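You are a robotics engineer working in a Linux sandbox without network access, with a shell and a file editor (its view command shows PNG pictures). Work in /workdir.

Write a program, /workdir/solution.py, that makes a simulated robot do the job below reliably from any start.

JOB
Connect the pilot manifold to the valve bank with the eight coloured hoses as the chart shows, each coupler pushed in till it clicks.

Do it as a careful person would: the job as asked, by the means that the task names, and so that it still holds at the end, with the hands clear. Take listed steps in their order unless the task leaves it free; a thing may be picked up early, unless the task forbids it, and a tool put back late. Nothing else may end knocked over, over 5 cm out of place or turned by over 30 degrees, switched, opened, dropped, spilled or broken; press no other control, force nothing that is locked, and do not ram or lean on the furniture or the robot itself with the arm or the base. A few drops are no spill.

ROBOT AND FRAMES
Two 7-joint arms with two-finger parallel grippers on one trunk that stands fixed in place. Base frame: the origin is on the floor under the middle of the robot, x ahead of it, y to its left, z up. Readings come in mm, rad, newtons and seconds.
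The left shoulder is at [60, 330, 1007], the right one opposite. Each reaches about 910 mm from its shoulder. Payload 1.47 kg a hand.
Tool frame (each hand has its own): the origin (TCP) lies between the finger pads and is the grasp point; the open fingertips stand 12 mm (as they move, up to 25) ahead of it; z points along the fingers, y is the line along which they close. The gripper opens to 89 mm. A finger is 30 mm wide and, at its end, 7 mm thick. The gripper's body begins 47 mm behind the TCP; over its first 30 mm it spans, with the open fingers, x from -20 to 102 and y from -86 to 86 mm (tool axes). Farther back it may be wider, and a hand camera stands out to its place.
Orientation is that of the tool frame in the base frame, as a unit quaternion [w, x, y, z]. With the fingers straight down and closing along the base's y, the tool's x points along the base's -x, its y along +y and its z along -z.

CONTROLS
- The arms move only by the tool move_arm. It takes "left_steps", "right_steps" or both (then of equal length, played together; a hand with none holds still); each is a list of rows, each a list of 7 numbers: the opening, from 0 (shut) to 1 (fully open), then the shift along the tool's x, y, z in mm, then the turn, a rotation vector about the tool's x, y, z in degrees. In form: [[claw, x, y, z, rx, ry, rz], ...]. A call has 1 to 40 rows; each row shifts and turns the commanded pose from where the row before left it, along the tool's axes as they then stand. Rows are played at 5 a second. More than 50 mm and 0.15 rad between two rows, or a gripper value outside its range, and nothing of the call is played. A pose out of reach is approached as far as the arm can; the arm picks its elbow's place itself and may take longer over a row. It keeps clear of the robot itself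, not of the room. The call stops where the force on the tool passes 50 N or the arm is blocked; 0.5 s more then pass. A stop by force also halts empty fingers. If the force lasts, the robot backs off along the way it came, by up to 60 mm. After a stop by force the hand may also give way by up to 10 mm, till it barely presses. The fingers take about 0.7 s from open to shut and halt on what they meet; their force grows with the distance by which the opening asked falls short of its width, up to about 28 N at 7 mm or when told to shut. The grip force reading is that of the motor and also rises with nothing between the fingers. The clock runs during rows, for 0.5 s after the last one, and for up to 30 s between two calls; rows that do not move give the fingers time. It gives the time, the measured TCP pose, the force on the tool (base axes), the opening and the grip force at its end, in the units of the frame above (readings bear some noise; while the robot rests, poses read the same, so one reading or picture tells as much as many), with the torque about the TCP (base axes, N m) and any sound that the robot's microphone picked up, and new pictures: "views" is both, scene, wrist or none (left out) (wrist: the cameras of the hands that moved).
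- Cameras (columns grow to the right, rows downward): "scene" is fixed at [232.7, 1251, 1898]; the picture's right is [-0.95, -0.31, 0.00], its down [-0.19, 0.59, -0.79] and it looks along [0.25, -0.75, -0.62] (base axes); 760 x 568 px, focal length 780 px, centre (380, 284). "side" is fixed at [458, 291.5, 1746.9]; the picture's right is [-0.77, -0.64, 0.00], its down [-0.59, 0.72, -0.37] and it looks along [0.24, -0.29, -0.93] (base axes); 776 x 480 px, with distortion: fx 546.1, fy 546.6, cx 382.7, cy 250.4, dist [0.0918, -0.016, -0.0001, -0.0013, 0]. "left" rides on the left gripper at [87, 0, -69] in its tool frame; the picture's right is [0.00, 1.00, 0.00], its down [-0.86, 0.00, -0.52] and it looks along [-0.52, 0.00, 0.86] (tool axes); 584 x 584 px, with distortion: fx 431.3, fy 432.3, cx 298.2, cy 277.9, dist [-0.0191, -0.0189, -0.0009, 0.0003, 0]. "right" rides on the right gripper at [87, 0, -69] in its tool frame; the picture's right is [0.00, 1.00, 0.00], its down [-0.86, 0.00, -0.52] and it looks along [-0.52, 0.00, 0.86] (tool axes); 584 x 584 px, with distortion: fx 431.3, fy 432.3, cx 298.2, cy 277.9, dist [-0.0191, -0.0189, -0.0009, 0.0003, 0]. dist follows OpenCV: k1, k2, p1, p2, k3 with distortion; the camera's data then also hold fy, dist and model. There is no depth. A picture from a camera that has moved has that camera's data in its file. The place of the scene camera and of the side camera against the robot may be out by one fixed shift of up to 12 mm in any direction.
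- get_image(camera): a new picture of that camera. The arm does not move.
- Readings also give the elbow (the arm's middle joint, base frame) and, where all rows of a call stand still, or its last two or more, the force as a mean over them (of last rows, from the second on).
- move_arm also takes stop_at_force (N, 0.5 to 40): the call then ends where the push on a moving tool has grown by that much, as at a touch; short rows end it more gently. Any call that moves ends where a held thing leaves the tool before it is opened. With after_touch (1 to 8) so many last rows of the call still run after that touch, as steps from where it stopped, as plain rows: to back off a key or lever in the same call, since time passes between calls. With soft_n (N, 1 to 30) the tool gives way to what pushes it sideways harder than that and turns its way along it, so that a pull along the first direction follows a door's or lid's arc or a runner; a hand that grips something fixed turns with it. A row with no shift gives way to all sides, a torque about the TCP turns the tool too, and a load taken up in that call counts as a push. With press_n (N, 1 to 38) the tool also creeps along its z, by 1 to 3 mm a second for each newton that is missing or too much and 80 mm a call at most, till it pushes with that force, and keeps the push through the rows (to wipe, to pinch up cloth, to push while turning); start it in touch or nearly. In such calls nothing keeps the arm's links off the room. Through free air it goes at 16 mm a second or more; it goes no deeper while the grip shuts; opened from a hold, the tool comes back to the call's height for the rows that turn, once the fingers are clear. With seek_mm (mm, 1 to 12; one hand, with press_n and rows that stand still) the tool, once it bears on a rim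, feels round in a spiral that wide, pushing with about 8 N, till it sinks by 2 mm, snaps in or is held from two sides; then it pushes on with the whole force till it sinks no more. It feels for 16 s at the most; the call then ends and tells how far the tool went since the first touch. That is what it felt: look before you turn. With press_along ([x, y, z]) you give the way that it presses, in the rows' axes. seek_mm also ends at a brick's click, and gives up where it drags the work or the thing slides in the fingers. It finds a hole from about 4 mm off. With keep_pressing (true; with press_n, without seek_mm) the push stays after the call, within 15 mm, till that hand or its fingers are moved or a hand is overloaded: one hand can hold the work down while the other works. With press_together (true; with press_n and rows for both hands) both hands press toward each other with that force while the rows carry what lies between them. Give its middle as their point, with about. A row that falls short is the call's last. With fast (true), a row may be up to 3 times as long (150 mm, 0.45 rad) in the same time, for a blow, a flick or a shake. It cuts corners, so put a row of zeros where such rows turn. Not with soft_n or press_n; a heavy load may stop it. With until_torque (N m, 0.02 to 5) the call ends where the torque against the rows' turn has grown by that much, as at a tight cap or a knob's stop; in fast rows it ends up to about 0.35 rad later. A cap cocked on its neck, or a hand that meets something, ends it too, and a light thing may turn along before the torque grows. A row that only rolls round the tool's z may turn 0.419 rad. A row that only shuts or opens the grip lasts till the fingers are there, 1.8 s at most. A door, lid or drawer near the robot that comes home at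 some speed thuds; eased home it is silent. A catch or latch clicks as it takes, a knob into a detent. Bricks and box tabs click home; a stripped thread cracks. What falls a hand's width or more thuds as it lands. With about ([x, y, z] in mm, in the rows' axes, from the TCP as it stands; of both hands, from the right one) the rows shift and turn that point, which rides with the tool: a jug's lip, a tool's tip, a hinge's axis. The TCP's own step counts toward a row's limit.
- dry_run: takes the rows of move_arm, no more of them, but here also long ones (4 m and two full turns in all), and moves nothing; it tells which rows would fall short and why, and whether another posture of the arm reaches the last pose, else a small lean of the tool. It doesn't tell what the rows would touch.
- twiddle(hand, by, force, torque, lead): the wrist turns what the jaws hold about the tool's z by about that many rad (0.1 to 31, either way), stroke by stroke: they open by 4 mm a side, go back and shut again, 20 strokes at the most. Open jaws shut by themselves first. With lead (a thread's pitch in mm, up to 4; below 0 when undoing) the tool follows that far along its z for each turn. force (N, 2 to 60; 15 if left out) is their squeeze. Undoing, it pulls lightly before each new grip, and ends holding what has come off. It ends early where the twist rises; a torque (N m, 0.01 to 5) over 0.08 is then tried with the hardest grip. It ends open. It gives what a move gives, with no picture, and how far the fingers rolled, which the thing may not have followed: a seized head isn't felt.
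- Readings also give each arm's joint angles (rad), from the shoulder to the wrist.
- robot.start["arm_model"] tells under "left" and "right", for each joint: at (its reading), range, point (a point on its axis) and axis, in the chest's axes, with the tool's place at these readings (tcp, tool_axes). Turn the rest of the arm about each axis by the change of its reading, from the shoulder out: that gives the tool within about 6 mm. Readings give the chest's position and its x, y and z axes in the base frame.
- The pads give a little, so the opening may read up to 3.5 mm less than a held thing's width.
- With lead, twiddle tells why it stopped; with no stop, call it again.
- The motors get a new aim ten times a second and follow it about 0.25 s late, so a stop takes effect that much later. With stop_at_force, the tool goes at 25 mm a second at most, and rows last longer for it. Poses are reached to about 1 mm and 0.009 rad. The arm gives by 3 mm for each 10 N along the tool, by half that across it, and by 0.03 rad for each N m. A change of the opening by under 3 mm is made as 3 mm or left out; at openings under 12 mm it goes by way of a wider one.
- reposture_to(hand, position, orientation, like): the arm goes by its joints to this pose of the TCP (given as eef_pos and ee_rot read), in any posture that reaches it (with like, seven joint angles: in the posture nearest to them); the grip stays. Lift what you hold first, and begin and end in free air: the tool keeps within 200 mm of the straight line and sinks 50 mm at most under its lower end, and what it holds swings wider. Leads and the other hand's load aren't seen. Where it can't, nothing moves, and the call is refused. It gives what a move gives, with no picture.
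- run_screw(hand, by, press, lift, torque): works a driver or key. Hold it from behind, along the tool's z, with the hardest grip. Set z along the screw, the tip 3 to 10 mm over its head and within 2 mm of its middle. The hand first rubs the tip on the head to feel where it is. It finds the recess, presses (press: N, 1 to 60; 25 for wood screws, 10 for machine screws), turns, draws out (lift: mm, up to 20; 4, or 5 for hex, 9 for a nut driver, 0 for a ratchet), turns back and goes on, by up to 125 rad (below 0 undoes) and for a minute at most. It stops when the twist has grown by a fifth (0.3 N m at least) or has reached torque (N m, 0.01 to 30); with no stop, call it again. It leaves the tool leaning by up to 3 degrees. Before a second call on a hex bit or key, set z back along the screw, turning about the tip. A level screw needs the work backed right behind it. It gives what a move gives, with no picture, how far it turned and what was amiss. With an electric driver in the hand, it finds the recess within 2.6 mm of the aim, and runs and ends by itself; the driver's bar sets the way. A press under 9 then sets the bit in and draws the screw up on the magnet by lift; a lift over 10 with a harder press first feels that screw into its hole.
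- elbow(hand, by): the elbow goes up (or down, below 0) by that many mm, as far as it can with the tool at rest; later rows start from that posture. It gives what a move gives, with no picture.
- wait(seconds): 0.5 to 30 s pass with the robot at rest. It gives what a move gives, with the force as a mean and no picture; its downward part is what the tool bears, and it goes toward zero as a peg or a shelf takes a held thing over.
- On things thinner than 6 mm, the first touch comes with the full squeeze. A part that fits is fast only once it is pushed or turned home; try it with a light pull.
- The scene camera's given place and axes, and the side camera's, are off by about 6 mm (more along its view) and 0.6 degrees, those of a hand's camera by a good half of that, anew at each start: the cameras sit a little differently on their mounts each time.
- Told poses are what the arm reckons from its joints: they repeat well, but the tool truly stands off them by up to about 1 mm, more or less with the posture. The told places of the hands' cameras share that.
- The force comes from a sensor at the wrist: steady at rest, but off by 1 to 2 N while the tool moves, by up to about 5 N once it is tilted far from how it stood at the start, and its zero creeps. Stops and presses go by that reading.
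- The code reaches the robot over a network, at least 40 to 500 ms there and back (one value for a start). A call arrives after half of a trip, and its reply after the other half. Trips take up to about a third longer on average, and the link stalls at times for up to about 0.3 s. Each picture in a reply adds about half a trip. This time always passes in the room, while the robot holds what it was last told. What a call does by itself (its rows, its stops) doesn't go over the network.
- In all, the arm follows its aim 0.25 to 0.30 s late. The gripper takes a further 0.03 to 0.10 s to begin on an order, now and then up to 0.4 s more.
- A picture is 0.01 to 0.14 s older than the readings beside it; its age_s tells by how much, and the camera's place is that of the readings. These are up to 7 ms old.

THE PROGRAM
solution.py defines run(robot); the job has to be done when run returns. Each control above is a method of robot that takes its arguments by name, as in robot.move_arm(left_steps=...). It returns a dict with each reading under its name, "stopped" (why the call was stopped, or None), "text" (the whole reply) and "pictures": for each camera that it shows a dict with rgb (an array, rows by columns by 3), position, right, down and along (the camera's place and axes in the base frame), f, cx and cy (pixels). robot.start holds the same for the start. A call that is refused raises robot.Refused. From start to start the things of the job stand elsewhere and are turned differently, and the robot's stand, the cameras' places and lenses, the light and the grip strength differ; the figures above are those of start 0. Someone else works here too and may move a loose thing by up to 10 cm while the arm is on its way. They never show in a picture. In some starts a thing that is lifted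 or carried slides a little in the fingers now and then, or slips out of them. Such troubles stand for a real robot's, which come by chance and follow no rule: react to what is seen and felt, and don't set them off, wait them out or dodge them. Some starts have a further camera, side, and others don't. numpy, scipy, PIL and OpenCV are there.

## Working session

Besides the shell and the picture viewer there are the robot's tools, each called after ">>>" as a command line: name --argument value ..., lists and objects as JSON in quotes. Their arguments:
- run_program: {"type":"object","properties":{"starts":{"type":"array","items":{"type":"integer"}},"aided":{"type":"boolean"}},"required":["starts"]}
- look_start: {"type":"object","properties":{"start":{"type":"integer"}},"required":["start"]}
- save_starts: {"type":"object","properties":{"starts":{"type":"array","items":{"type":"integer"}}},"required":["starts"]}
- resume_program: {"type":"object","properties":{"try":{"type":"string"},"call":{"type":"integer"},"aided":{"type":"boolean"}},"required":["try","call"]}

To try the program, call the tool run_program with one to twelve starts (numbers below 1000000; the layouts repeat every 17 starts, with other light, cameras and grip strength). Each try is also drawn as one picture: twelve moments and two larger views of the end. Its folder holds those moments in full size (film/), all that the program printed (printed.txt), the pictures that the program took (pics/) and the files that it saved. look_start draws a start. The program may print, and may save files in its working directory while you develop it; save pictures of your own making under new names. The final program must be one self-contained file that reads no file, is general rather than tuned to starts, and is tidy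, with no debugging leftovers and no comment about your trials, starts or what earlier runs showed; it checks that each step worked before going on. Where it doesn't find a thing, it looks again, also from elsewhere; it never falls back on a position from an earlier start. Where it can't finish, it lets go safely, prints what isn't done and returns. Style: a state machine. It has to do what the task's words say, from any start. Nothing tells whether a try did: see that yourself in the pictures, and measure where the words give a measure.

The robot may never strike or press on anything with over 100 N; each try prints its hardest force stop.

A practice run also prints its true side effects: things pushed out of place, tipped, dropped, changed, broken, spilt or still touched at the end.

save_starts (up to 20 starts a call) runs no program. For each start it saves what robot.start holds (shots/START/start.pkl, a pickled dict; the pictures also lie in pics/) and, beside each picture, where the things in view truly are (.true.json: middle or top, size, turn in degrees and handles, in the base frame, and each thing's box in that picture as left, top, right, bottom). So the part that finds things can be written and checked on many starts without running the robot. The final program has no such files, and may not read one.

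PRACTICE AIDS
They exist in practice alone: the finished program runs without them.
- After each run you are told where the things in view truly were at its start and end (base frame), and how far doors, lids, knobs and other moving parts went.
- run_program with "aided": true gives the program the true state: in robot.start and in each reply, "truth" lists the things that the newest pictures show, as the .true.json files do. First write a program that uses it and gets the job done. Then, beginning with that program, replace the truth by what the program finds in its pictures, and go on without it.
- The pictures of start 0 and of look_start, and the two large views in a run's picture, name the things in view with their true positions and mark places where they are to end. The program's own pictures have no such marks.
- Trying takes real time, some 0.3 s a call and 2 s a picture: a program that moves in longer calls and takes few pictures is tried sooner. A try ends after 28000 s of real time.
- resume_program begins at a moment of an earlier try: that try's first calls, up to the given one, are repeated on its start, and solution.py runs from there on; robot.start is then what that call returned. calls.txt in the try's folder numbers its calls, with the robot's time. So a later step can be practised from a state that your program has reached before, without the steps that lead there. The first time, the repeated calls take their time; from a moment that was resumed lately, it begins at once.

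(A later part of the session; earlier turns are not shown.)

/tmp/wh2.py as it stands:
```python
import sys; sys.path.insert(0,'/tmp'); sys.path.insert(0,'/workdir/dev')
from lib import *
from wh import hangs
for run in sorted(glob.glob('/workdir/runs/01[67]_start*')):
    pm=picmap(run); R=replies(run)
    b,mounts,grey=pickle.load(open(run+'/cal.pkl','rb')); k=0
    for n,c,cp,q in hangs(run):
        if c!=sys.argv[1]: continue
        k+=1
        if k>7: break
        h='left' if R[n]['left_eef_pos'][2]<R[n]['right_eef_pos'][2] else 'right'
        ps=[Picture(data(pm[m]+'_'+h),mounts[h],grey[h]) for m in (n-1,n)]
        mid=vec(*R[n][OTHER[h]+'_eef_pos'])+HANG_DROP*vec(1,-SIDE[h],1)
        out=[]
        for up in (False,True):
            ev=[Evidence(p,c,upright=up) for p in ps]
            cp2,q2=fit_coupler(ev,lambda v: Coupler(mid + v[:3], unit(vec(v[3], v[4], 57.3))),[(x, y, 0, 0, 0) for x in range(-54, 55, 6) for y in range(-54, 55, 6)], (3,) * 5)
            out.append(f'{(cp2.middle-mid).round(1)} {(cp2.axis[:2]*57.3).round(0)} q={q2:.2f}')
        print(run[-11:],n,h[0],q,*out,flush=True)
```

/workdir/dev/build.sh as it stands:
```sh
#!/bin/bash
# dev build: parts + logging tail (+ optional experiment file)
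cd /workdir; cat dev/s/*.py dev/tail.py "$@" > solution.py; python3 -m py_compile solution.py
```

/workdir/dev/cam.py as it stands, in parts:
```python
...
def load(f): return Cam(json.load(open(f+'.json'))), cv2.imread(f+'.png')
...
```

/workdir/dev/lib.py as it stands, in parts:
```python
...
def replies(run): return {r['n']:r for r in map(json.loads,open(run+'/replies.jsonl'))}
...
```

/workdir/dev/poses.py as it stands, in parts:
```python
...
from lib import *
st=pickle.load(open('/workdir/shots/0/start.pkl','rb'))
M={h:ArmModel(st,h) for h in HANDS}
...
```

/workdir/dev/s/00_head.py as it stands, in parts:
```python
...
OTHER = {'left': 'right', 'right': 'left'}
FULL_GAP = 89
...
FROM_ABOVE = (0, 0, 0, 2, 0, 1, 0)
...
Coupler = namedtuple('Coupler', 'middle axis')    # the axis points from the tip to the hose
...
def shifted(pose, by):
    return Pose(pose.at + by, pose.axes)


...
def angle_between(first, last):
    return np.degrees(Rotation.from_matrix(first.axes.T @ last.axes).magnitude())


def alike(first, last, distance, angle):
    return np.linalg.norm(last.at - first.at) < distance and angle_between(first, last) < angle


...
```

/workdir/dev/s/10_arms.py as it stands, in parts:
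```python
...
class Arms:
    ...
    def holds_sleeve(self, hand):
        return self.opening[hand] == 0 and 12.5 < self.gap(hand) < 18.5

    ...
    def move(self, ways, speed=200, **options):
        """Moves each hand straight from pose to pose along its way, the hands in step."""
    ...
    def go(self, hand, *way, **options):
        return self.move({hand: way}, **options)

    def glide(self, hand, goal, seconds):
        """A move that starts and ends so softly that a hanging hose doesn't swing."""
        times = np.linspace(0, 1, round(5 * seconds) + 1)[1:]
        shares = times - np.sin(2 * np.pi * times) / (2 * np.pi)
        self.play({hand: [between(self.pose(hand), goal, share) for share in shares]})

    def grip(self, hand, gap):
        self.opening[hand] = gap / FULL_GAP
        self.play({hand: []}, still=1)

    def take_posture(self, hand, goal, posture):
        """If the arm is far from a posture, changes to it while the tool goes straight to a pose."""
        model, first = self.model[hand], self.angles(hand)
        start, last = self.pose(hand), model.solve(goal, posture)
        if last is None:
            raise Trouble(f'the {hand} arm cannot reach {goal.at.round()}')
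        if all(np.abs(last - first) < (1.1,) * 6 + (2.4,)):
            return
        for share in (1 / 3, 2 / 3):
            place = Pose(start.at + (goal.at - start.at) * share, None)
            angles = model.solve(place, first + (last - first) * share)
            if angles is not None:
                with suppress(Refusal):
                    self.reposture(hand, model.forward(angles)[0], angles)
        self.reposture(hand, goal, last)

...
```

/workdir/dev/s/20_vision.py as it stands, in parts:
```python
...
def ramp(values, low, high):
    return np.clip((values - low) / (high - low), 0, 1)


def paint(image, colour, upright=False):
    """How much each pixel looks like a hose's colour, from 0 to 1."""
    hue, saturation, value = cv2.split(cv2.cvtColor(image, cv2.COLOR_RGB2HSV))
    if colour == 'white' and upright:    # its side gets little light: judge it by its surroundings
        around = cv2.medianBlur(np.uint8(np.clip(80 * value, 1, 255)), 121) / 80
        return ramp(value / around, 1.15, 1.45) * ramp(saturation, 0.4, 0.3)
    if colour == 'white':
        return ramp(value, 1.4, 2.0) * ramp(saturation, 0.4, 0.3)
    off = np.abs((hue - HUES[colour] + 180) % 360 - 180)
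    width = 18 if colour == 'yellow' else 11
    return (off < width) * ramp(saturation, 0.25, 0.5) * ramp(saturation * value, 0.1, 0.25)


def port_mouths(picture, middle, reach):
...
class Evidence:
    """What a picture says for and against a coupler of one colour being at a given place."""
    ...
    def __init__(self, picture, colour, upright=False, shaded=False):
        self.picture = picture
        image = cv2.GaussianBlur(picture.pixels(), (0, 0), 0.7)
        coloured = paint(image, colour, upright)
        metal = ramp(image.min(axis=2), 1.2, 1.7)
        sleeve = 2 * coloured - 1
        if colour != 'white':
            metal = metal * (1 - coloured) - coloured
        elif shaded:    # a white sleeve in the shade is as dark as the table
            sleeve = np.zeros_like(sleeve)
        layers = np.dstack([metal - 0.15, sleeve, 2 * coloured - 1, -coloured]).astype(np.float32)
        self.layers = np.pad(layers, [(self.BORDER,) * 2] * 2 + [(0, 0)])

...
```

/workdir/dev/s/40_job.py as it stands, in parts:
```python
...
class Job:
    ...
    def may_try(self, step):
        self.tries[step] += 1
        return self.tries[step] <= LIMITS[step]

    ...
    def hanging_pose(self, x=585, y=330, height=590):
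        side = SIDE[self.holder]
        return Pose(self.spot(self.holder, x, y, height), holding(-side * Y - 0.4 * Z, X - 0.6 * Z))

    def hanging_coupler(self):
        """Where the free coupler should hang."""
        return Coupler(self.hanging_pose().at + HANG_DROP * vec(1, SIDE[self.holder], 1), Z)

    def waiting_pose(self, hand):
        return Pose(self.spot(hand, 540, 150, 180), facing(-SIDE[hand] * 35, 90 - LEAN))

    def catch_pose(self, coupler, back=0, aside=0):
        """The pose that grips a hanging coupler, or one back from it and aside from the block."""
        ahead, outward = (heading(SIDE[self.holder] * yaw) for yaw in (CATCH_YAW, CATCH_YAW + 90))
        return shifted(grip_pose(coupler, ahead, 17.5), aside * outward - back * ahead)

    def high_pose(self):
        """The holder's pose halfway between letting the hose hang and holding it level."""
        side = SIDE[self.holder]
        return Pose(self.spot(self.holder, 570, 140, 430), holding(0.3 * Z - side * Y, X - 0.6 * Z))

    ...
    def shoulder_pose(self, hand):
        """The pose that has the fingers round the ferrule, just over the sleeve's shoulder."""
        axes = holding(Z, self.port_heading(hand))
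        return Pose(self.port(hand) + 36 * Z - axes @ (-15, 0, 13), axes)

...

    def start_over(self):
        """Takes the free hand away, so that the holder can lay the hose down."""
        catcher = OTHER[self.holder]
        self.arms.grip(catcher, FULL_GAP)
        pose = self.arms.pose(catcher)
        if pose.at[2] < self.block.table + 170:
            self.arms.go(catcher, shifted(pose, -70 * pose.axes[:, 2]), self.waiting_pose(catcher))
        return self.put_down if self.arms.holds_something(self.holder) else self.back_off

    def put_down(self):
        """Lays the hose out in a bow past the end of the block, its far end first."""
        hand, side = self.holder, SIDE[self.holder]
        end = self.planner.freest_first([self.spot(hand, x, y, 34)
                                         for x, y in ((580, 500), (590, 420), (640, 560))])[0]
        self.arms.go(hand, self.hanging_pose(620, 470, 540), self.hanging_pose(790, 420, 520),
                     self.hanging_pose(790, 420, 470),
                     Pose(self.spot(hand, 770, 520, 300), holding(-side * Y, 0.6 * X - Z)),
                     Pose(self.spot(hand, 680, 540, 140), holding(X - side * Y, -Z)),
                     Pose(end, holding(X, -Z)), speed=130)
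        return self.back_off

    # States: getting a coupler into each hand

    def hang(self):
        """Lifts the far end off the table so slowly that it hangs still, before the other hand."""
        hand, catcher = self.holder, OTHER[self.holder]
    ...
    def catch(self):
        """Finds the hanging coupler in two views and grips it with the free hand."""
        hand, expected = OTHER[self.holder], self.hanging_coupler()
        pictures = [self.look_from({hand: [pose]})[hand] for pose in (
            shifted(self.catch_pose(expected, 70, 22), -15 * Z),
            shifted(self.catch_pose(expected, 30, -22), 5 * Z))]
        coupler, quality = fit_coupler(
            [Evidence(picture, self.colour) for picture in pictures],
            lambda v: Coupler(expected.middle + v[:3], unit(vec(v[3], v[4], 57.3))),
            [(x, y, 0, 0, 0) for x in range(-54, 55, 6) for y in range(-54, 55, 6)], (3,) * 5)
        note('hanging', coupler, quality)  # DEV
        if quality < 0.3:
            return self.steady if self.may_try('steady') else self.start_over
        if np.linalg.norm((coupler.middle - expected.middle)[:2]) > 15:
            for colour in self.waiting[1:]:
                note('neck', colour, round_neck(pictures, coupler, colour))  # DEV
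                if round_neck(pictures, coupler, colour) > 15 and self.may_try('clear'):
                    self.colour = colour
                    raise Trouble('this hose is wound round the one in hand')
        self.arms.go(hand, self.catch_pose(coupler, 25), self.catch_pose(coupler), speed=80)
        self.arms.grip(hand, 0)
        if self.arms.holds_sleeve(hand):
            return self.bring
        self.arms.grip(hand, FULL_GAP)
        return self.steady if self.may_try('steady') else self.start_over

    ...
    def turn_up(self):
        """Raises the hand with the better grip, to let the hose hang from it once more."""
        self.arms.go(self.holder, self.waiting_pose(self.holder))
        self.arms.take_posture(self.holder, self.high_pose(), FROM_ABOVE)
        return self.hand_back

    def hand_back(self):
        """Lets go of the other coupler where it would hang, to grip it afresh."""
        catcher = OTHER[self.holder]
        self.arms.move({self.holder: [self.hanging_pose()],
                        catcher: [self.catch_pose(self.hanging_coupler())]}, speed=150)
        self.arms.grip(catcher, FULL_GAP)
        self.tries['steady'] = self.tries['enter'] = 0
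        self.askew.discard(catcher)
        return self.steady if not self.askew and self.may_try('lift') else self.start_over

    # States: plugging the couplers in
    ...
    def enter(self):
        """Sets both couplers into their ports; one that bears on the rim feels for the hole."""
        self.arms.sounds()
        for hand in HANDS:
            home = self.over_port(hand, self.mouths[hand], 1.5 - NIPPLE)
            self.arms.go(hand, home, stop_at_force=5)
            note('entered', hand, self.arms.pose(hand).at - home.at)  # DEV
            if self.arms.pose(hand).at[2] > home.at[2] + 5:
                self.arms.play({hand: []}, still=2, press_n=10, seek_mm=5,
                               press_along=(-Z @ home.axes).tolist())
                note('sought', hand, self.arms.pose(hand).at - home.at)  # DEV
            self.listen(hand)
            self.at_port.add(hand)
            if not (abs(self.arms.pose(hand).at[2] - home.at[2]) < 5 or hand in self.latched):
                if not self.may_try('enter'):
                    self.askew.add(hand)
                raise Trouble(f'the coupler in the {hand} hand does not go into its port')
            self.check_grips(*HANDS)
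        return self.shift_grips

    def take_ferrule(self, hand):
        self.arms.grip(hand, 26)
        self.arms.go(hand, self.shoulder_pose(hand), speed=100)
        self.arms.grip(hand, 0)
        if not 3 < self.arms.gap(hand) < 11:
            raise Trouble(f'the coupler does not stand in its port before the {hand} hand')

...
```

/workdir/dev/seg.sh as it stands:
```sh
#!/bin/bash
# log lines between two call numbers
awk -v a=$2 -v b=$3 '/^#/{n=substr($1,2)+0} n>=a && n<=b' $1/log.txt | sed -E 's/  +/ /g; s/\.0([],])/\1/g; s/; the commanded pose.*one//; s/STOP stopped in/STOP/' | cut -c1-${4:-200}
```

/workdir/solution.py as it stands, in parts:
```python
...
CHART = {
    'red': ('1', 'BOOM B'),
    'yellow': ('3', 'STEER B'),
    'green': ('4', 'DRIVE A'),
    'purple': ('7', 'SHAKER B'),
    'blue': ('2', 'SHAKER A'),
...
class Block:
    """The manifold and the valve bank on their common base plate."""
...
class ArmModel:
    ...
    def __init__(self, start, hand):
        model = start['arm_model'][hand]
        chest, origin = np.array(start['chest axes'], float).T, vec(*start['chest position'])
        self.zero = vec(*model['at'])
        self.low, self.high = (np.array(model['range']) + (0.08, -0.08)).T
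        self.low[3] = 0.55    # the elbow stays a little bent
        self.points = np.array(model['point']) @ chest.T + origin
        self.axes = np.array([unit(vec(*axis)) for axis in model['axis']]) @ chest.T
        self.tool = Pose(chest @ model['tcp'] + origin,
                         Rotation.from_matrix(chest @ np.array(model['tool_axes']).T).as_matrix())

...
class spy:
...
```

View /tmp/m.png

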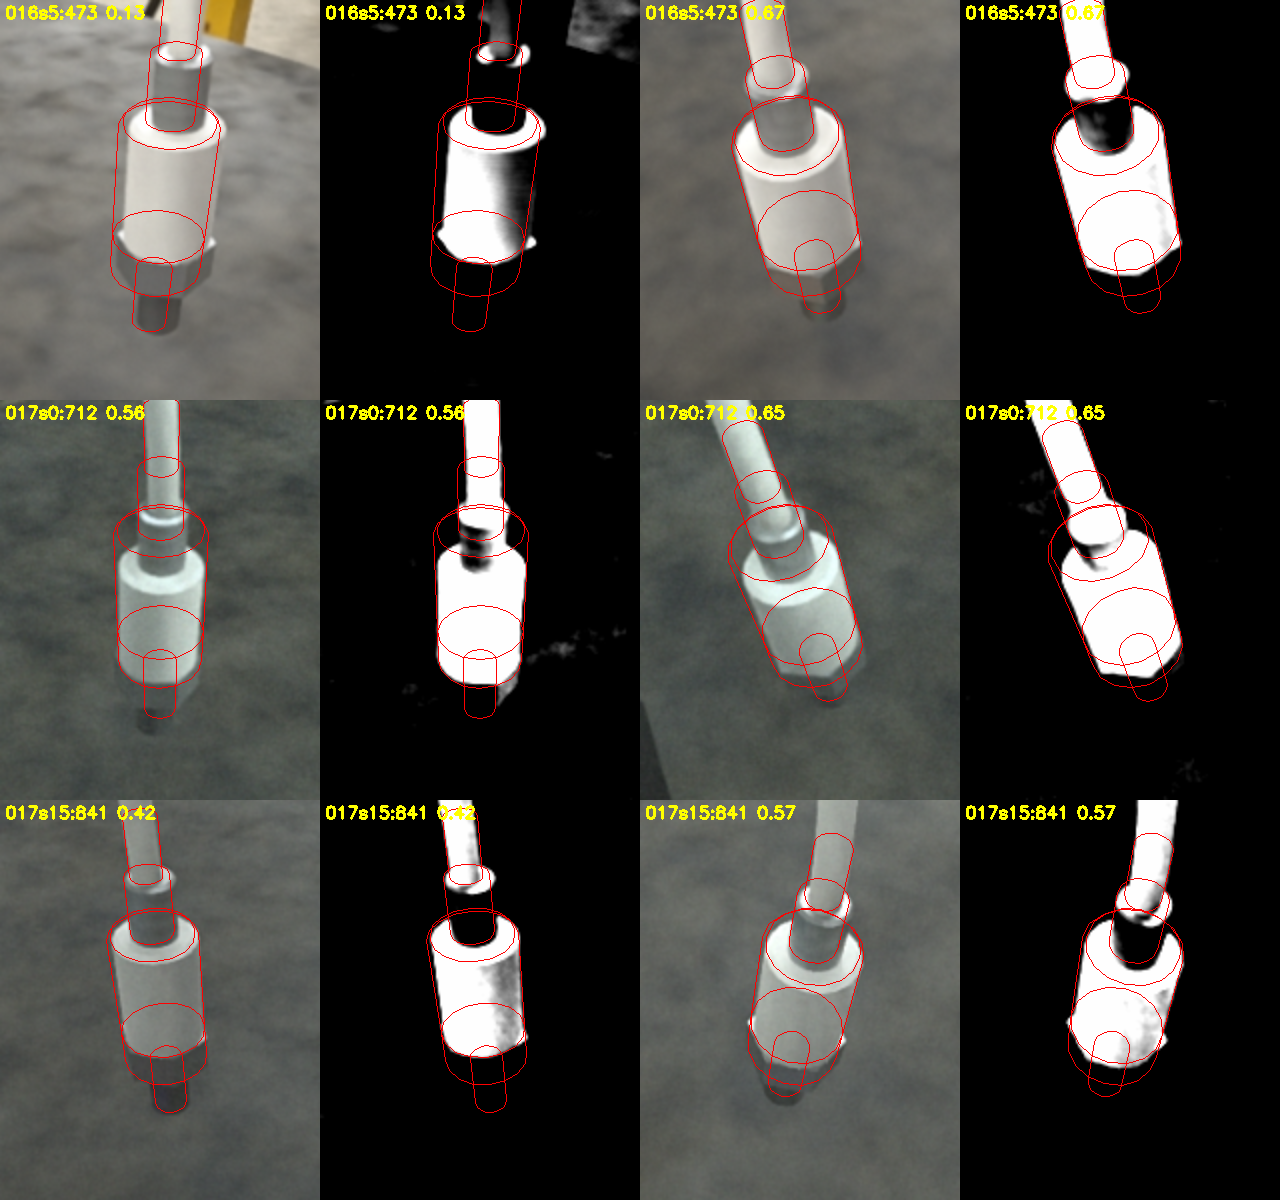

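```bash
cd /workdir && python3 - <<'E'
p='dev/s/20_vision.py'; s=open(p).read()
s=s.replace('''    if colour == 'white' and upright:    # its side gets little light: judge it by its surroundings
        around = cv2.medianBlur(np.uint8(np.clip(80 * value, 1, 255)), 121) / 80
        return ramp(value / around, 1.15, 1.45) * ramp(saturation, 0.4, 0.3)
    if colour == 'white':
        return ramp(value, 1.4, 2.0) * ramp(saturation, 0.4, 0.3)
''','''    if colour == 'white':
        pale = ramp(value, 1.4, 2.0)
        if upright:    # its side gets little light, but it still stands out from the table
            around = cv2.medianBlur(np.uint8(np.clip(80 * value, 1, 255)), 121) / 80
            pale = np.maximum(pale, ramp(value / around, 1.15, 1.45))
        return pale * ramp(saturation, 0.4, 0.3)
''')
s=s.replace('''        if colour != 'white':
            metal = metal * (1 - coloured) - coloured
''','''        if colour != 'white' or upright:
            metal = metal * (1 - coloured) - coloured
''')
open(p,'w').write(s)
E
python3 /tmp/wh2.py white | cut -c1-140
```

```text
/016_start0 546 r 0.43 [-3.9  3.6  3.8] [-0. -4.] q=0.54 [-5.3  1.9  4.1] [4. 2.] q=0.43
/016_start0 598 l -0.45 [ 70.3 -40.9   4.4] [-11.   3.] q=-0.20 [ 63.4 -35.8   8.6] [-8. -1.] q=-0.19
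/016_start1 416 r 0.42 [1.1 2.8 0.3] [-2.  0.] q=0.48 [0.2 1.9 0.7] [-1.  1.] q=0.45
/016_start1 444 r 0.33 [-4.4 10.5  0.4] [-1.  1.] q=0.38 [-4.5 10.  -0.3] [-2.  0.] q=0.46
016_start12 523 r -0.12 [-0.1  3.7  2.7] [-1.  0.] q=-0.07 [-1.   2.6  2. ] [-2.  0.] q=0.45
/016_start3 421 l 0.48 [ 0.4 -1.6 -1.1] [-3.  3.] q=0.55 [-0.1 -1.1 -1.2] [-2.  2.] q=0.50
/016_start3 450 r 0.45 [ 5.1 10.9  2.5] [-2. -2.] q=0.56 [ 4.7 10.3  2.1] [-2. -1.] q=0.45
/016_start3 487 r 0.43 [-2.4  9.2  2.1] [-3. -3.] q=0.51 [-2.7  8.7  1.4] [-2. -2.] q=0.48
/016_start3 524 r 0.51 [6.4 0.9 2.1] [-2.  2.] q=0.63 [6.1 0.5 1.8] [-1.  3.] q=0.46
/016_start3 562 r 0.46 [12.3  5.3  3.1] [-2.  2.] q=0.56 [12.   4.9  2.8] [-2.  2.] q=0.44
/016_start5 473 l 0.44 [-5.  -3.5  9.2] [1. 4.] q=0.50 [-5.3 -3.2  9. ] [1. 4.] q=0.42
/016_start5 494 r -0.12 [ 1.4 10.9  3.5] [ 2. -3.] q=-0.27 [-0.6 21.7  0.5] [2. 1.] q=-0.36
/016_start5 512 r 0.04 [-0.7 17.   6.2] [-2. -6.] q=0.10 [-1.9 15.4  6.5] [ 1. -1.] q=0.46
/016_start5 530 r -0.13 [ 1.1 12.4  9.7] [-3. -5.] q=0.06 [-0.3 11.4  6.8] [-0. -3.] q=0.35
/016_start5 559 r 0.19 [-16.7   5.9  13.6] [-5. -6.] q=0.24 [-18.8   3.2  13.9] [1. 2.] q=0.30
/016_start5 577 r 0.02 [-11.5  11.9   7.6] [-6. -7.] q=0.11 [-14.5   8.5   7.7] [1. 1.] q=0.43
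/016_start5 595 r 0.19 [-11.4  12.8   6.9] [-4. -4.] q=0.27 [-14.2   9.5   7.6] [1. 1.] q=0.45
/016_start8 398 l 0.31 [ 1.  -4.5 -1.4] [-3.  3.] q=0.41 [-0.4 -3.3 -1.3] [-1.  1.] q=0.43
/017_start0 685 l 0.44 [-0.9 -7.6  0.9] [0. 3.] q=0.45 [-1.4 -7.   1. ] [0. 3.] q=0.50
/017_start0 712 r 0.52 [-6.9  5.5  3.6] [-5. -3.] q=0.53 [-6.8  5.7  2.2] [-5. -4.] q=0.47
/017_start0 731 r 0.53 [-4.9  5.6  3.4] [-6. -5.] q=0.52 [-5.4  4.5  2.7] [-5. -2.] q=0.45
017_start15 841 l -0.01 [-0.9 -2.8  1.2] [-2.  3.] q=-0.02 [-1.5 -2.1 -0.3] [-2.  2.] q=0.37
017_start15 847 l 0.24 [-0.4 -2.2  2.9] [-3.  3.] q=0.23 [-0.9 -1.8 -0.8] [-3.  3.] q=0.39
017_start15 853 l 0.28 [-1.2 -3.3  3.9] [-3.  3.] q=0.28 [-1.6 -3.  -0.7] [-3.  3.] q=0.39
017_start15 876 l 0.16 [-0.  -4.3  0.6] [-2.  2.] q=0.16 [-0.9 -2.9 -1.2] [-2.  1.] q=0.27
017_start15 882 l 0.09 [-0.7 -1.7  0.4] [-3.  3.] q=0.08 [-1.1 -1.1 -1.6] [-3.  1.] q=0.35
017_start15 888 l 0.21 [-2.8 -4.5  4.8] [-2.  2.] q=0.20 [-3.5 -3.9 -1.3] [-3.  2.] q=0.33
017_start15 911 l 0.16 [ 0.6 -0.6  1.9] [-6.  2.] q=0.15 [-0.2  0.5  0.1] [-3. -1.] q=0.35
/017_start5 616 r 0.39 [-2.5  0.5  7.3] [-0. -3.] q=0.40 [-3.1  0.   7.1] [ 1. -2.] q=0.46
/017_start5 643 r 0.46 [-0.7  5.3  2.2] [ 1. -2.] q=0.47 [-1.6  4.5  2.2] [ 3. -0.] q=0.49
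/017_start5 682 r 0.35 [-4.   9.1  0.9] [-1. -4.] q=0.37 [-5.2  7.7  1.1] [ 2. -1.] q=0.50
/017_start8 576 l 0.49 [ 0.4 -2.9  0.1] [-3.  4.] q=0.48 [ 0.3 -2.7 -1.2] [-2.  2.] q=0.47
/017_start8 603 r 0.41 [0.2 7.  0.4] [-2.  1.] q=0.43 [ 0.2  7.  -0.8] [-3.  0.] q=0.49
```

```bash
cd /workdir && python3 - <<'E'
import json
for s in (5,15,0):
  for l in open(f'runs/017_start{s}/replies.jsonl'):
    r=json.loads(l)
    if r['n']<=7: print(s,r['n'],r['name'],r['time'],r['stopped'],r['left_eef_pos'],r['left_joint angles'],r['right_eef_pos'],r['right_joint angles'], [k for k in r if 'short' in k or 'row' in k])
E
python3 - <<'E'
import pickle,glob,numpy as np
for f in sorted(glob.glob('/workdir/shots/*/start.pkl')):
    s=pickle.load(open(f,'rb')); print(f.split('/')[-2],s['left_eef_pos'],s['left_joint angles'],s['right_eef_pos'],s['right_joint angles'])
print(s['arm_model']['left']['range'],s['arm_model']['right']['range'])
E
```

```text
5 1 reposture_to 2.1 None [380.4, 570.4, 1083.1] [-0.834, -0.269, 0.162, 1.983, 0.044, 1.424, 2.459] [495.8, -212.3, 1076.3] [1.098, -0.208, -0.585, 1.957, -0.497, 1.349, -1.379] []
5 2 reposture_to 4.0 None [380.4, 570.3, 1083.0] [-0.834, -0.269, 0.162, 1.983, 0.044, 1.424, 2.459] [573.5, -165.9, 1072.8] [0.707, -0.016, -0.262, 1.866, -0.426, 1.058, -0.393] []
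5 3 reposture_to 6.0 None [380.5, 570.3, 1083.0] [-0.834, -0.269, 0.162, 1.983, 0.044, 1.424, 2.459] [649.8, -119.2, 1069.7] [0.286, 0.14, 0.117, 1.773, -0.326, 0.745, 0.583] []
5 4 move_arm 9.3 None [477.7, 407.0, 1078.8] [-2.45, -1.452, 0.757, 1.874, 1.426, 2.48, 3.063] [649.7, -119.8, 1069.9] [0.286, 0.14, 0.115, 1.773, -0.325, 0.747, 0.583] []
5 5 reposture_to 12.0 None [535.0, 311.3, 1075.9] [-1.984, -0.855, 1.319, 1.545, 0.817, 1.887, 2.253] [649.8, -119.7, 1069.9] [0.286, 0.14, 0.115, 1.773, -0.325, 0.747, 0.583] []
5 6 reposture_to 14.5 None [593.0, 215.7, 1072.3] [-0.48, 0.201, 0.611, 1.588, 0.253, 1.328, 1.408] [649.8, -120.1, 1069.9] [0.286, 0.14, 0.115, 1.773, -0.325, 0.747, 0.583] []
5 7 reposture_to 16.3 None [650.4, 119.9, 1070.5] [0.213, 0.145, 0.194, 1.766, -0.34, 0.756, 0.586] [649.7, -120.1, 1069.8] [0.286, 0.14, 0.115, 1.773, -0.323, 0.749, 0.583] []
15 1 reposture_to 2.0 None [471.5, 641.9, 1008.6] [-0.291, 0.141, -0.382, 1.761, 0.056, 1.25, 2.452] [492.3, -179.7, 1043.8] [0.969, -0.208, -0.469, 2.063, -0.387, 1.171, -1.421] []
15 2 reposture_to 3.9 None [471.6, 641.7, 1008.6] [-0.291, 0.141, -0.382, 1.761, 0.056, 1.25, 2.452] [571.4, -149.5, 1057.1] [0.696, -0.021, -0.251, 1.918, -0.367, 0.97, -0.41] []
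15 3 reposture_to 5.8 None [471.6, 641.7, 1008.6] [-0.291, 0.141, -0.382, 1.761, 0.056, 1.25, 2.452] [650.3, -120.2, 1070.5] [0.206, 0.143, 0.201, 1.77, -0.342, 0.752, 0.593] []
15 4 move_arm 10.2 None [532.5, 459.5, 1029.2] [0.539, 1.524, -2.262, 1.773, 1.632, 2.41, 3.058] [649.8, -120.5, 1070.3] [0.208, 0.141, 0.199, 1.773, -0.34, 0.75, 0.592] []
15 5 reposture_to 12.1 None [572.1, 346.3, 1043.0] [0.808, 0.639, -1.459, 1.531, 0.941, 1.833, 2.25] [649.9, -120.5, 1070.3] [0.208, 0.141, 0.199, 1.772, -0.34, 0.75, 0.592] []
15 6 reposture_to 14.0 None [610.7, 233.0, 1056.9] [0.557, 0.227, -0.531, 1.566, 0.326, 1.314, 1.405] [649.8, -120.4, 1070.4] [0.208, 0.141, 0.199, 1.772, -0.34, 0.75, 0.592] []
15 7 reposture_to 15.7 None [650.5, 119.5, 1070.7] [0.222, 0.145, 0.185, 1.765, -0.34, 0.757, 0.592] [649.9, -120.4, 1070.3] [0.208, 0.141, 0.199, 1.772, -0.34, 0.75, 0.592] []
0 1 reposture_to 2.1 None [507.0, 142.9, 1031.2] [0.588, -0.112, -0.134, 2.026, -0.157, 1.065, -1.571] [419.6, -195.6, 1011.8] [1.405, -0.531, -0.866, 2.213, -0.41, 1.312, -2.421] []
0 2 reposture_to 4.2 None [578.9, 131.6, 1049.9] [0.532, 0.009, -0.103, 1.908, -0.243, 0.908, -0.494] [419.6, -195.6, 1011.8] [1.405, -0.531, -0.866, 2.213, -0.41, 1.312, -2.421] []
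0 3 reposture_to 6.3 None [649.4, 120.0, 1069.8] [0.251, 0.14, 0.152, 1.773, -0.325, 0.747, 0.579] [419.6, -195.5, 1011.8] [1.405, -0.529, -0.866, 2.211, -0.41, 1.312, -2.421] []
0 4 reposture_to 8.3 None [649.7, 120.1, 1070.0] [0.251, 0.14, 0.152, 1.773, -0.325, 0.747, 0.576] [496.8, -171.1, 1031.0] [0.988, -0.183, -0.492, 2.075, -0.375, 1.122, -1.426] []
0 5 reposture_to 10.4 None [649.8, 120.1, 1070.0] [0.251, 0.14, 0.152, 1.773, -0.325, 0.747, 0.576] [573.6, -145.2, 1050.6] [0.707, -0.014, -0.26, 1.934, -0.367, 0.935, -0.408] []
0 6 reposture_to 12.4 None [649.9, 120.1, 1070.0] [0.251, 0.14, 0.152, 1.772, -0.325, 0.747, 0.576] [649.8, -119.9, 1069.8] [0.232, 0.14, 0.171, 1.773, -0.328, 0.747, 0.581] []
0 7 move_arm 13.5 None [649.9, 119.9, 1070.0] [0.253, 0.141, 0.15, 1.77, -0.33, 0.752, 0.59] [650.1, -120.0, 1070.1] [0.236, 0.141, 0.169, 1.77, -0.333, 0.75, 0.592] []
0 [435.3, 154.9, 1011.1] [0.693, -0.215, -0.234, 2.135, -0.054, 1.218, -2.662] [419.6, -195.5, 1011.8] [1.405, -0.531, -0.866, 2.213, -0.41, 1.312, -2.421]
1 [451.7, 99.6, 1028.7] [0.482, -0.082, 0.047, 1.955, 0.005, 1.271, -2.613] [398.8, -234.5, 1088.6] [1.346, -0.66, -0.745, 2.08, -0.429, 1.578, -2.429]
10 [379.7, 571.2, 1089.8] [-0.84, -0.265, 0.164, 1.96, 0.044, 1.443, 2.456] [357.1, -159.2, 1091.4] [1.115, -0.517, -0.442, 2.112, -0.209, 1.506, -2.4]
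11 [381.7, 568.5, 1090.7] [-0.831, -0.265, 0.164, 1.958, 0.044, 1.445, 2.464] [383.6, -259.1, 1056.3] [1.276, -0.764, -0.733, 2.225, -0.483, 1.541, -2.424]
12 [470.5, 642.9, 1041.5] [-0.431, 0.129, -0.237, 1.674, 0.031, 1.34, 2.468] [423.4, -255.5, 1060.3] [1.566, -0.819, -0.925, 2.093, -0.623, 1.611, -2.34]
13 [470.8, 642.1, 1035.2] [-0.431, 0.129, -0.236, 1.693, 0.031, 1.323, 2.47] [393.9, -242.5, 1055.1] [1.311, -0.705, -0.756, 2.197, -0.463, 1.506, -2.421]
14 [436.6, 152.5, 1022.7] [0.696, -0.215, -0.234, 2.101, -0.052, 1.25, -2.658] [399.1, -235.7, 1071.4] [1.335, -0.672, -0.756, 2.135, -0.443, 1.534, -2.426]
15 [471.6, 641.7, 1008.6] [-0.291, 0.141, -0.382, 1.761, 0.056, 1.25, 2.452] [413.0, -209.3, 1030.1] [1.379, -0.585, -0.831, 2.194, -0.426, 1.386, -2.416]
16 [442.1, 135.3, 1030.6] [0.777, -0.175, -0.281, 2.037, -0.051, 1.272, -2.628] [421.8, -191.6, 1049.2] [1.429, -0.524, -0.843, 2.105, -0.389, 1.414, -2.419]
2 [445.8, 124.5, 1033.3] [0.712, -0.145, -0.208, 2.004, -0.031, 1.279, -2.625] [435.6, -226.8, 1104.0] [1.669, -0.7, -0.946, 1.911, -0.552, 1.67, -2.354]
3 [382.0, 568.5, 1056.3] [-0.819, -0.271, 0.159, 2.059, 0.042, 1.347, 2.464] [402.2, -228.8, 1103.9] [1.363, -0.628, -0.745, 2.021, -0.41, 1.607, -2.435]
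4 [447.1, 119.0, 1043.6] [0.913, -0.141, -0.386, 1.962, -0.054, 1.311, -2.597] [450.8, -302.4, 1020.7] [1.18, -0.527, -0.909, 2.164, -0.419, 1.34, -2.698]
5 [380.5, 570.3, 1083.0] [-0.834, -0.269, 0.162, 1.983, 0.044, 1.424, 2.459] [419.3, -257.6, 1079.9] [1.555, -0.805, -0.894, 2.047, -0.597, 1.655, -2.353]
6 [450.2, 108.0, 1020.3] [0.476, -0.098, 0.04, 1.995, 0.005, 1.244, -2.628] [409.3, -215.5, 1065.0] [1.372, -0.602, -0.787, 2.114, -0.415, 1.487, -2.424]
7 [383.4, 566.1, 1083.6] [-0.86, -0.269, 0.195, 1.979, 0.054, 1.426, 2.461] [418.2, -197.6, 1034.4] [1.401, -0.541, -0.84, 2.161, -0.401, 1.379, -2.423]
8 [436.6, 153.1, 1005.5] [0.691, -0.206, -0.232, 2.143, -0.051, 1.201, -2.66] [418.8, -267.9, 1104.8] [1.536, -0.785, -0.864, 1.977, -0.576, 1.714, -2.389]
9 [452.0, 101.1, 1009.7] [0.478, -0.077, 0.049, 2.004, 0.003, 1.213, -2.615] [411.9, -211.5, 1037.5] [1.388, -0.599, -0.826, 2.178, -0.435, 1.412, -2.41]
[[-3.05433, 3.05433], [-2.02458, 2.05949], [-3.05433, 3.05433], [-0.05236, 3.15905], [-3.05433, 3.05433], [-1.65806, 3.10669], [-3.05433, 3.05433]] [[-3.05433, 3.05433], [-2.02458, 2.05949], [-3.05433, 3.05433], [-0.05236, 3.15905], [-3.05433, 3.05433], [-1.65806, 3.10669], [-3.05433, 3.05433]]
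```

```bash
cd /workdir && dev/seg.sh runs/017_start5 236 243 220; echo ...; dev/seg.sh runs/017_start5 476 492 220; grep -h "held " runs/017_start*/log.txt | awk '{gsub(/[][]/," "); print $2,$3,$5,$6}' | python3 -c "
import sys,numpy as np
a=np.array([[float(x) for x in l.split()[1:]] for l in sys.stdin]); print(len(a)); print(np.percentile(a,[1,5,25,50,75,95,99],axis=0).round(1))"
```

```text
#236 move t=540.4 | l [ 620.3 299.6 1129.3] F[1.1 0. 0.5] g88.8 | r [ 619.5 -301. 1131.4] F[-0.7 -0.3 0. ] g88.4 PIC [793, -348, 747]y-154.0t90 [580, -523, 747]y-168.0t90
 coupler green [ 793.5 -346.1 746.9] [-25. 51.6 0. ] 0.68
 grasp right [ 788.6 -336. 765.8] [ 0.1 -0.2 -1. ] 36 True 0.0
 STATE approach green
#237 move t=546.2 | r [ 788.3 -335.4 814.9] F[ 0.1 -0.2 0.2] g35.6 PIC [793, -348, 747]y-154.0t90 [580, -523, 747]y-168.0t90
 coupler green [ 793.3 -346.7 746.9] [-25.1 51.5 0. ] 0.72
 grasp right [ 788.4 -336.6 765.8] [ 0.1 -0.2 -1. ] 36 True 0.0
 STATE take green
#238 move t=548.1 | r [ 787.9 -337.2 772.4] F[-0.5 -0.4 -0.1] g35.6
#239 move t=549.4 STOP TOUCH | r [ 788.1 -337. 766.9] F[-0.5 -0.3 0.9] g35.6
#240 move t=550.6 | r [ 788.1 -336.8 767.6] F[ 0. -0.3 1.5] g16.4
 took [-0.3 -0.2 1.8] 16.4
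 STATE lift green
#241 move t=552.5 STOP row 5 (right hand): the held thing left the tool | r [ 731.5 -413.6 821.9] F[-0.2 -0.2 0.1] g0.0
 TROUBLE stopped in row 5 (right hand): the held thing left the tool
 STATE start_over green
#242 move t=553.4 | l [ 620. 299.8 1129.5] F[ 1. -0.4 0.1] g88.8
 STATE back_off green
#243 move t=554.6 | r [ 731.6 -413.6 821.9] F[-0.1 -0.2 0.2] g40.0
...
#476 move t=1066.0 | r [ 724. -185.1 813.9] F[1. 0.2 0.4] g15.6
#477 move t=1068.4 | r [ 723.9 -184.9 858.7] F[0.1 0.6 0.1] g15.2
#478 move t=1070.5 | l [574.5 71.7 858.7] F[ 0.9 -0.4 -0.1] g15.2
#479 move t=1073.7 | r [ 579.7 -279.6 859.3] F[0.3 0.5 0.4] g15.2
#480 repo t=1075.7 | r [ 566.7 -236.7 879.6] F[-0.3 0.6 0.1] g15.2
#481 repo t=1077.9 | r [ 553.3 -193.5 900.1] F[-0.7 0.5 0.1] g15.2
#482 repo t=1079.8 | r [ 539.9 -149.5 920.4] F[-0.2 -0.3 -0.3] g15.2
 STATE gauge teal
#483 move t=1081.6 | l [540.5 65.3 900.7] F[ 0.6 -0.6 0. ] g15.2 | r [540.5 -65.4 899.6] F[-0.3 0.1 0.1] g15.2 PIC 
 held left [-4.9 0. 18. ] 0.71 0.28 world [550.9 52.8 891.6]
 held right [-4.6 -0. 15.8] 1.36 0.12 world [549.6 -54.5 891.4]
 STATE line_up teal
#484 repo t=1084.1 | r [ 553.3 -134.8 885.4] F[-0.6 0.3 -0.2] g15.2
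#485 repo t=1086.2 | r [ 567.3 -203.4 870.8] F[0.1 0.4 0. ] g15.2
#486 repo t=1088.2 | r [ 580.6 -272.3 856. ] F[0.2 0.8 0.1] g15.2
#487 move t=1090.6 STOP row 8 (right hand): the held thing left the tool | l [579.5 69.8 856.6] F[ 0.8 -0.5 0.1] g15.2 | r [ 691.4 -272.2 855.6] F[-0.4 0.6 0.6] g0.0 PIC 
 TROUBLE stopped in row 8 (right hand): the held thing left the tool
 STATE retreat teal
#488 move t=1093.0 | r [ 580. -273. 856.3] F[0.1 0.4 0.7] g0.0
#489 repo t=1094.7 | r [ 566.4 -232.1 877.7] F[-0.2 0.3 0.2] g0.0
#490 repo t=1096.4 | r [ 553.4 -191.5 899.2] F[-0.6 0.4 -0.2] g0.0
#491 repo t=1098.1 | r [ 540.3 -149.8 919.7] F[-0.2 0.1 0.3] g0.0
 STATE gauge teal
#492 move t=1099.8 | l [540.1 65.1 899.7] F[ 0.6 -0.3 0.2] g14.8 | r [539.7 -65.4 900. ] F[-0.1 0. 0.4] g0.0 PIC 
 held left [-4.7 -0. 17.8] 0.42 0.26 world [550.4 52.7 890.9]
 STATE turn_up tealTraceback (most recent call last):
  File "<string>", line 3, in <module>
    a=np.array([[float(x) for x in l.split()[1:]] for l in sys.stdin]); print(len(a)); print(np.percentile(a,[1,5,25,50,75,95,99],axis=0).round(1))
                 ~~~~~^^^
ValueError: could not convert string to float: 't=531.9'
```

```bash
cd /workdir && python3 - <<'E'
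p='dev/s/10_arms.py'; s=open(p).read()
s=s.replace('''    def glide(self''','''    def go_exactly(self, hand, goal, **options):
        """Goes to a pose, and once more if a push has left the arm off its commanded pose."""
        self.go(hand, goal, **options)
        if not alike(self.pose(hand), goal, 2.5, 2):
            self.go(hand, goal, **options)

    def glide(self''')
s=s.replace('''        if all(np.abs(last - first) < (1.1,) * 6 + (2.4,)):
            return
''','''        if all(np.abs(last - first) < (1.1,) * 6 + (2.4,)) and angle_between(start, goal) < 135:
            return
''')
open(p,'w').write(s)

p='dev/s/40_job.py'; s=open(p).read()
s=s.replace('''            self.arms.go(hand, home, stop_at_force=5)
''','''            self.arms.go(hand, home, speed=10, stop_at_force=10)
''')
s=s.replace('''        self.arms.go(hand, self.shoulder_pose(hand), speed=100)
        self.arms.grip(hand, 0)
        if not 3''','''        self.arms.go_exactly(hand, self.shoulder_pose(hand), speed=100)
        self.arms.grip(hand, 0)
        if not 3''')
s=s.replace("[Evidence(picture, self.colour) for picture in pictures],\n            lambda v: Coupler(expected","[Evidence(picture, self.colour, upright=True) for picture in pictures],\n            lambda v: Coupler(expected")
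s=s.replace("        if quality < 0.3:\n","        if quality < 0.3 - 0.1 * self.tries['steady']:\n")
s=s.replace('''    def start_over(self):
        """Takes the free hand away, so that the holder can lay the hose down."""
        catcher = OTHER[self.holder]
        self.arms.grip(catcher, FULL_GAP)
        pose = self.arms.pose(catcher)
        if pose.at[2] < self.block.table + 170:
            self.arms.go(catcher, shifted(pose, -70 * pose.axes[:, 2]), self.waiting_pose(catcher))
        return''','''    def stand_back(self, hand):
        """Opens a hand that is in front of the block and takes it away from the hose."""
        self.arms.grip(hand, FULL_GAP)
        pose = self.arms.pose(hand)
        if pose.at[2] < self.block.table + 170:
            self.arms.go(hand, shifted(pose, -70 * pose.axes[:, 2]), self.waiting_pose(hand))

    def start_over(self):
        """Takes the free hand away, so that the holder can lay the hose down."""
        self.stand_back(OTHER[self.holder])
        return''')
s=s.replace('''        self.arms.go(self.holder, self.waiting_pose(self.holder))
        self.arms.take_posture(self.holder, self.high_pose(), FROM_ABOVE)
        return self.hand_back

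    def hand_back(self):
        """Lets go of the other coupler where it would hang, to grip it afresh."""
        catcher = OTHER[self.holder]
        self.arms.move({self.holder: [self.hanging_pose()],
                        catcher: [self.catch_pose(self.hanging_coupler())]}, speed=150)
        self.arms.grip(catcher, FULL_GAP)
        self.tries['steady'] = self.tries['enter'] = 0
        self.askew.discard(catcher)
        return self.steady if not self.askew and self.may_try('lift') else self.start_over
''','''        catcher = OTHER[self.holder]
        if not self.arms.holds_sleeve(catcher):
            self.stand_back(catcher)
        self.arms.go(self.holder, self.waiting_pose(self.holder))
        self.arms.take_posture(self.holder, self.high_pose(), FROM_ABOVE)
        return self.hand_back

    def hand_back(self):
        """Lets the other coupler hang, to grip it afresh; if both grips are poor, starts over."""
        catcher = OTHER[self.holder]
        if self.arms.holds_sleeve(catcher):
            slack = shifted(self.catch_pose(self.hanging_coupler()), 30 * Z)
            self.arms.move({self.holder: [self.hanging_pose()], catcher: [slack]}, speed=150)
            self.arms.grip(catcher, FULL_GAP)
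            following = self.steady
        else:
            self.arms.go(self.holder, self.hanging_pose(600, 300, 540),
                         self.hanging_pose(620, 470, 476), speed=100)
            following = self.hang
        self.tries['steady'] = self.tries['enter'] = 0
        self.askew.discard(catcher)
        return following if not self.askew and self.may_try('lift') else self.start_over
''')
open(p,'w').write(s)
E
ls dev dev/*.py; grep -l "cal.pkl" dev/*.py /tmp/*.py | head -20
```

```text
dev/ba.py
dev/base.py
dev/base2.py
dev/cam.py
dev/data.py
dev/e1.py
dev/e2.py
dev/e3.py
dev/e4.py
dev/e5.py
dev/flow.py
dev/inject.py
dev/kin.py
dev/kin2.py
dev/lib.py
dev/maps.py
dev/mont.py
dev/poses.py
dev/show.py
dev/tail.py

dev:
ba.py
base.py
base2.py
brief.sh
build.sh
cam.py
data.py
e1.py
e2.py
e3.py
e4.py
e5.py
flow.py
inject.py
kin.py
kin2.py
lg.sh
lib.py
maps.py
mont.py
poses.py
s
seg.sh
show.py
tail.py
dev/maps.py
dev/tail.py
/tmp/a.py
/tmp/g.py
/tmp/g2.py
/tmp/g3.py
/tmp/h.py
/tmp/h2.py
/tmp/t1.py
/tmp/t2.py
/tmp/t3.py
/tmp/t4.py
/tmp/w.py
/tmp/wh.py
/tmp/wh2.py
/tmp/wh3.py
```

```bash
cd /workdir && cat > dev/mkresume.sh <<'E'
#!/bin/bash
# mkresume.sh RUN colour holder state open_left open_right nhoses [python statement]
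cat > /tmp/resume.py <<F

class Resumed(Job):
    count = 0
    def survey(s):
        b, s.mounts, s.grey = _p.load(open('/workdir/runs/$1/cal.pkl', 'rb')); s.block = Block(*b)
        i = list(CHART).index('$2'); s.plugged, s.waiting = list(CHART)[:i], list(CHART)[i:i + $7]
        s.colour, s.holder = '$2', '$3'; s.arms.opening = dict(left=$5, right=$6)
        s.planner = type('P', (), dict(freest_first=staticmethod(lambda x: x)))
        ${8:-pass}
        return s.$4
def run(robot):
    robot.start.setdefault('arm_model', _p.load(open('/workdir/shots/0/start.pkl', 'rb'))['arm_model'])
    for k in ('chest position', 'chest axes'): robot.start.setdefault(k, _p.load(open('/workdir/shots/0/start.pkl', 'rb'))[k])
    Resumed(spy(robot)).run()
F
/workdir/dev/build.sh /tmp/resume.py
E
chmod +x dev/mkresume.sh; dev/mkresume.sh 017_start15 purple left gauge 0 0 2; tail -15 solution.py
```

```text
    for i in range(3): job.arms.call('get_image', camera=OTHER[job.holder])

class Resumed(Job):
    count = 0
    def survey(s):
        b, s.mounts, s.grey = _p.load(open('/workdir/runs/017_start15/cal.pkl', 'rb')); s.block = Block(*b)
        i = list(CHART).index('purple'); s.plugged, s.waiting = list(CHART)[:i], list(CHART)[i:i + 2]
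        s.colour, s.holder = 'purple', 'left'; s.arms.opening = dict(left=0, right=0)
        s.planner = type('P', (), dict(freest_first=staticmethod(lambda x: x)))
        pass
        return s.gauge
def run(robot):
    robot.start.setdefault('arm_model', _p.load(open('/workdir/shots/0/start.pkl', 'rb'))['arm_model'])
    for k in ('chest position', 'chest axes'): robot.start.setdefault(k, _p.load(open('/workdir/shots/0/start.pkl', 'rb'))[k])
    Resumed(spy(robot)).run()
```

>>> resume_program --try "017_start15" --call 302 --aided true

```text
start 15: the program ran to its end; ended at 871 s after 86 calls; force stops 0; side effects: none; picture: runs/018_start15/film.png
truly, at the start (base frame, mm): red pilot hose middle [775.0, 58.0, 746.0]; red coupler middle [770.0, 306.0, 747.0], turned 4.0 degrees; red coupler middle [794.0, -189.0, 747.0], turned -167.0 degrees; blue pilot hose middle [618.0, -49.0, 745.0]; blue coupler middle [595.0, 196.0, 747.0], turned 4.0 degrees; blue coupler middle [625.0, -295.0, 747.0], turned 6.0 degrees; yellow pilot hose middle [865.0, 68.0, 743.0]; yellow coupler middle [870.0, 317.0, 747.0], turned -1.0 degrees; yellow coupler middle [861.0, -180.0, 747.0], turned -1.0 degrees; green pilot hose middle [545.0, -49.0, 743.0]; green coupler middle [533.0, 200.0, 747.0], turned 3.0 degrees; green coupler middle [557.0, -297.0, 747.0], turned 3.0 degrees; orange pilot hose middle [635.0, 59.0, 745.0]; orange coupler middle [611.0, 304.0, 747.0], turned 8.0 degrees; orange coupler middle [626.0, -188.0, 747.0], turned -5.0 degrees; white pilot hose middle [827.0, -48.0, 743.0]
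truly, at the end (base frame, mm): red pilot hose middle [741.0, 71.0, 926.0]; red coupler middle [724.0, 171.0, 803.0], turned 117.0 degrees; red coupler middle [727.0, -33.0, 803.0], turned 137.0 degrees; blue pilot hose middle [707.0, 27.0, 929.0]; blue coupler middle [724.0, 125.0, 803.0], turned 33.0 degrees; blue coupler middle [677.0, -79.0, 803.0], turned -138.0 degrees; yellow pilot hose middle [734.0, -24.0, 929.0]; yellow coupler middle [724.0, 79.0, 803.0], turned 32.0 degrees; yellow coupler middle [727.0, -125.0, 803.0], turned -134.0 degrees; green pilot hose middle [719.0, -69.0, 926.0]; green coupler middle [677.0, -171.0, 803.0], turned 12.0 degrees; green coupler middle [724.0, 33.0, 803.0], turned -133.0 degrees; orange pilot hose middle [620.0, 50.0, 743.0]; orange coupler middle [613.0, 298.0, 747.0], turned 6.0 degrees; orange coupler middle [621.0, -198.0, 747.0], turned 2.0 degrees; white pilot hose middle [824.0, -48.0, 743.0]
Not done: the teal hose from port 8 to DRIVE B.
Not done: the orange hose from port 5 to BOOM A.
Not done: the white hose from port 6 to STEER A.
```

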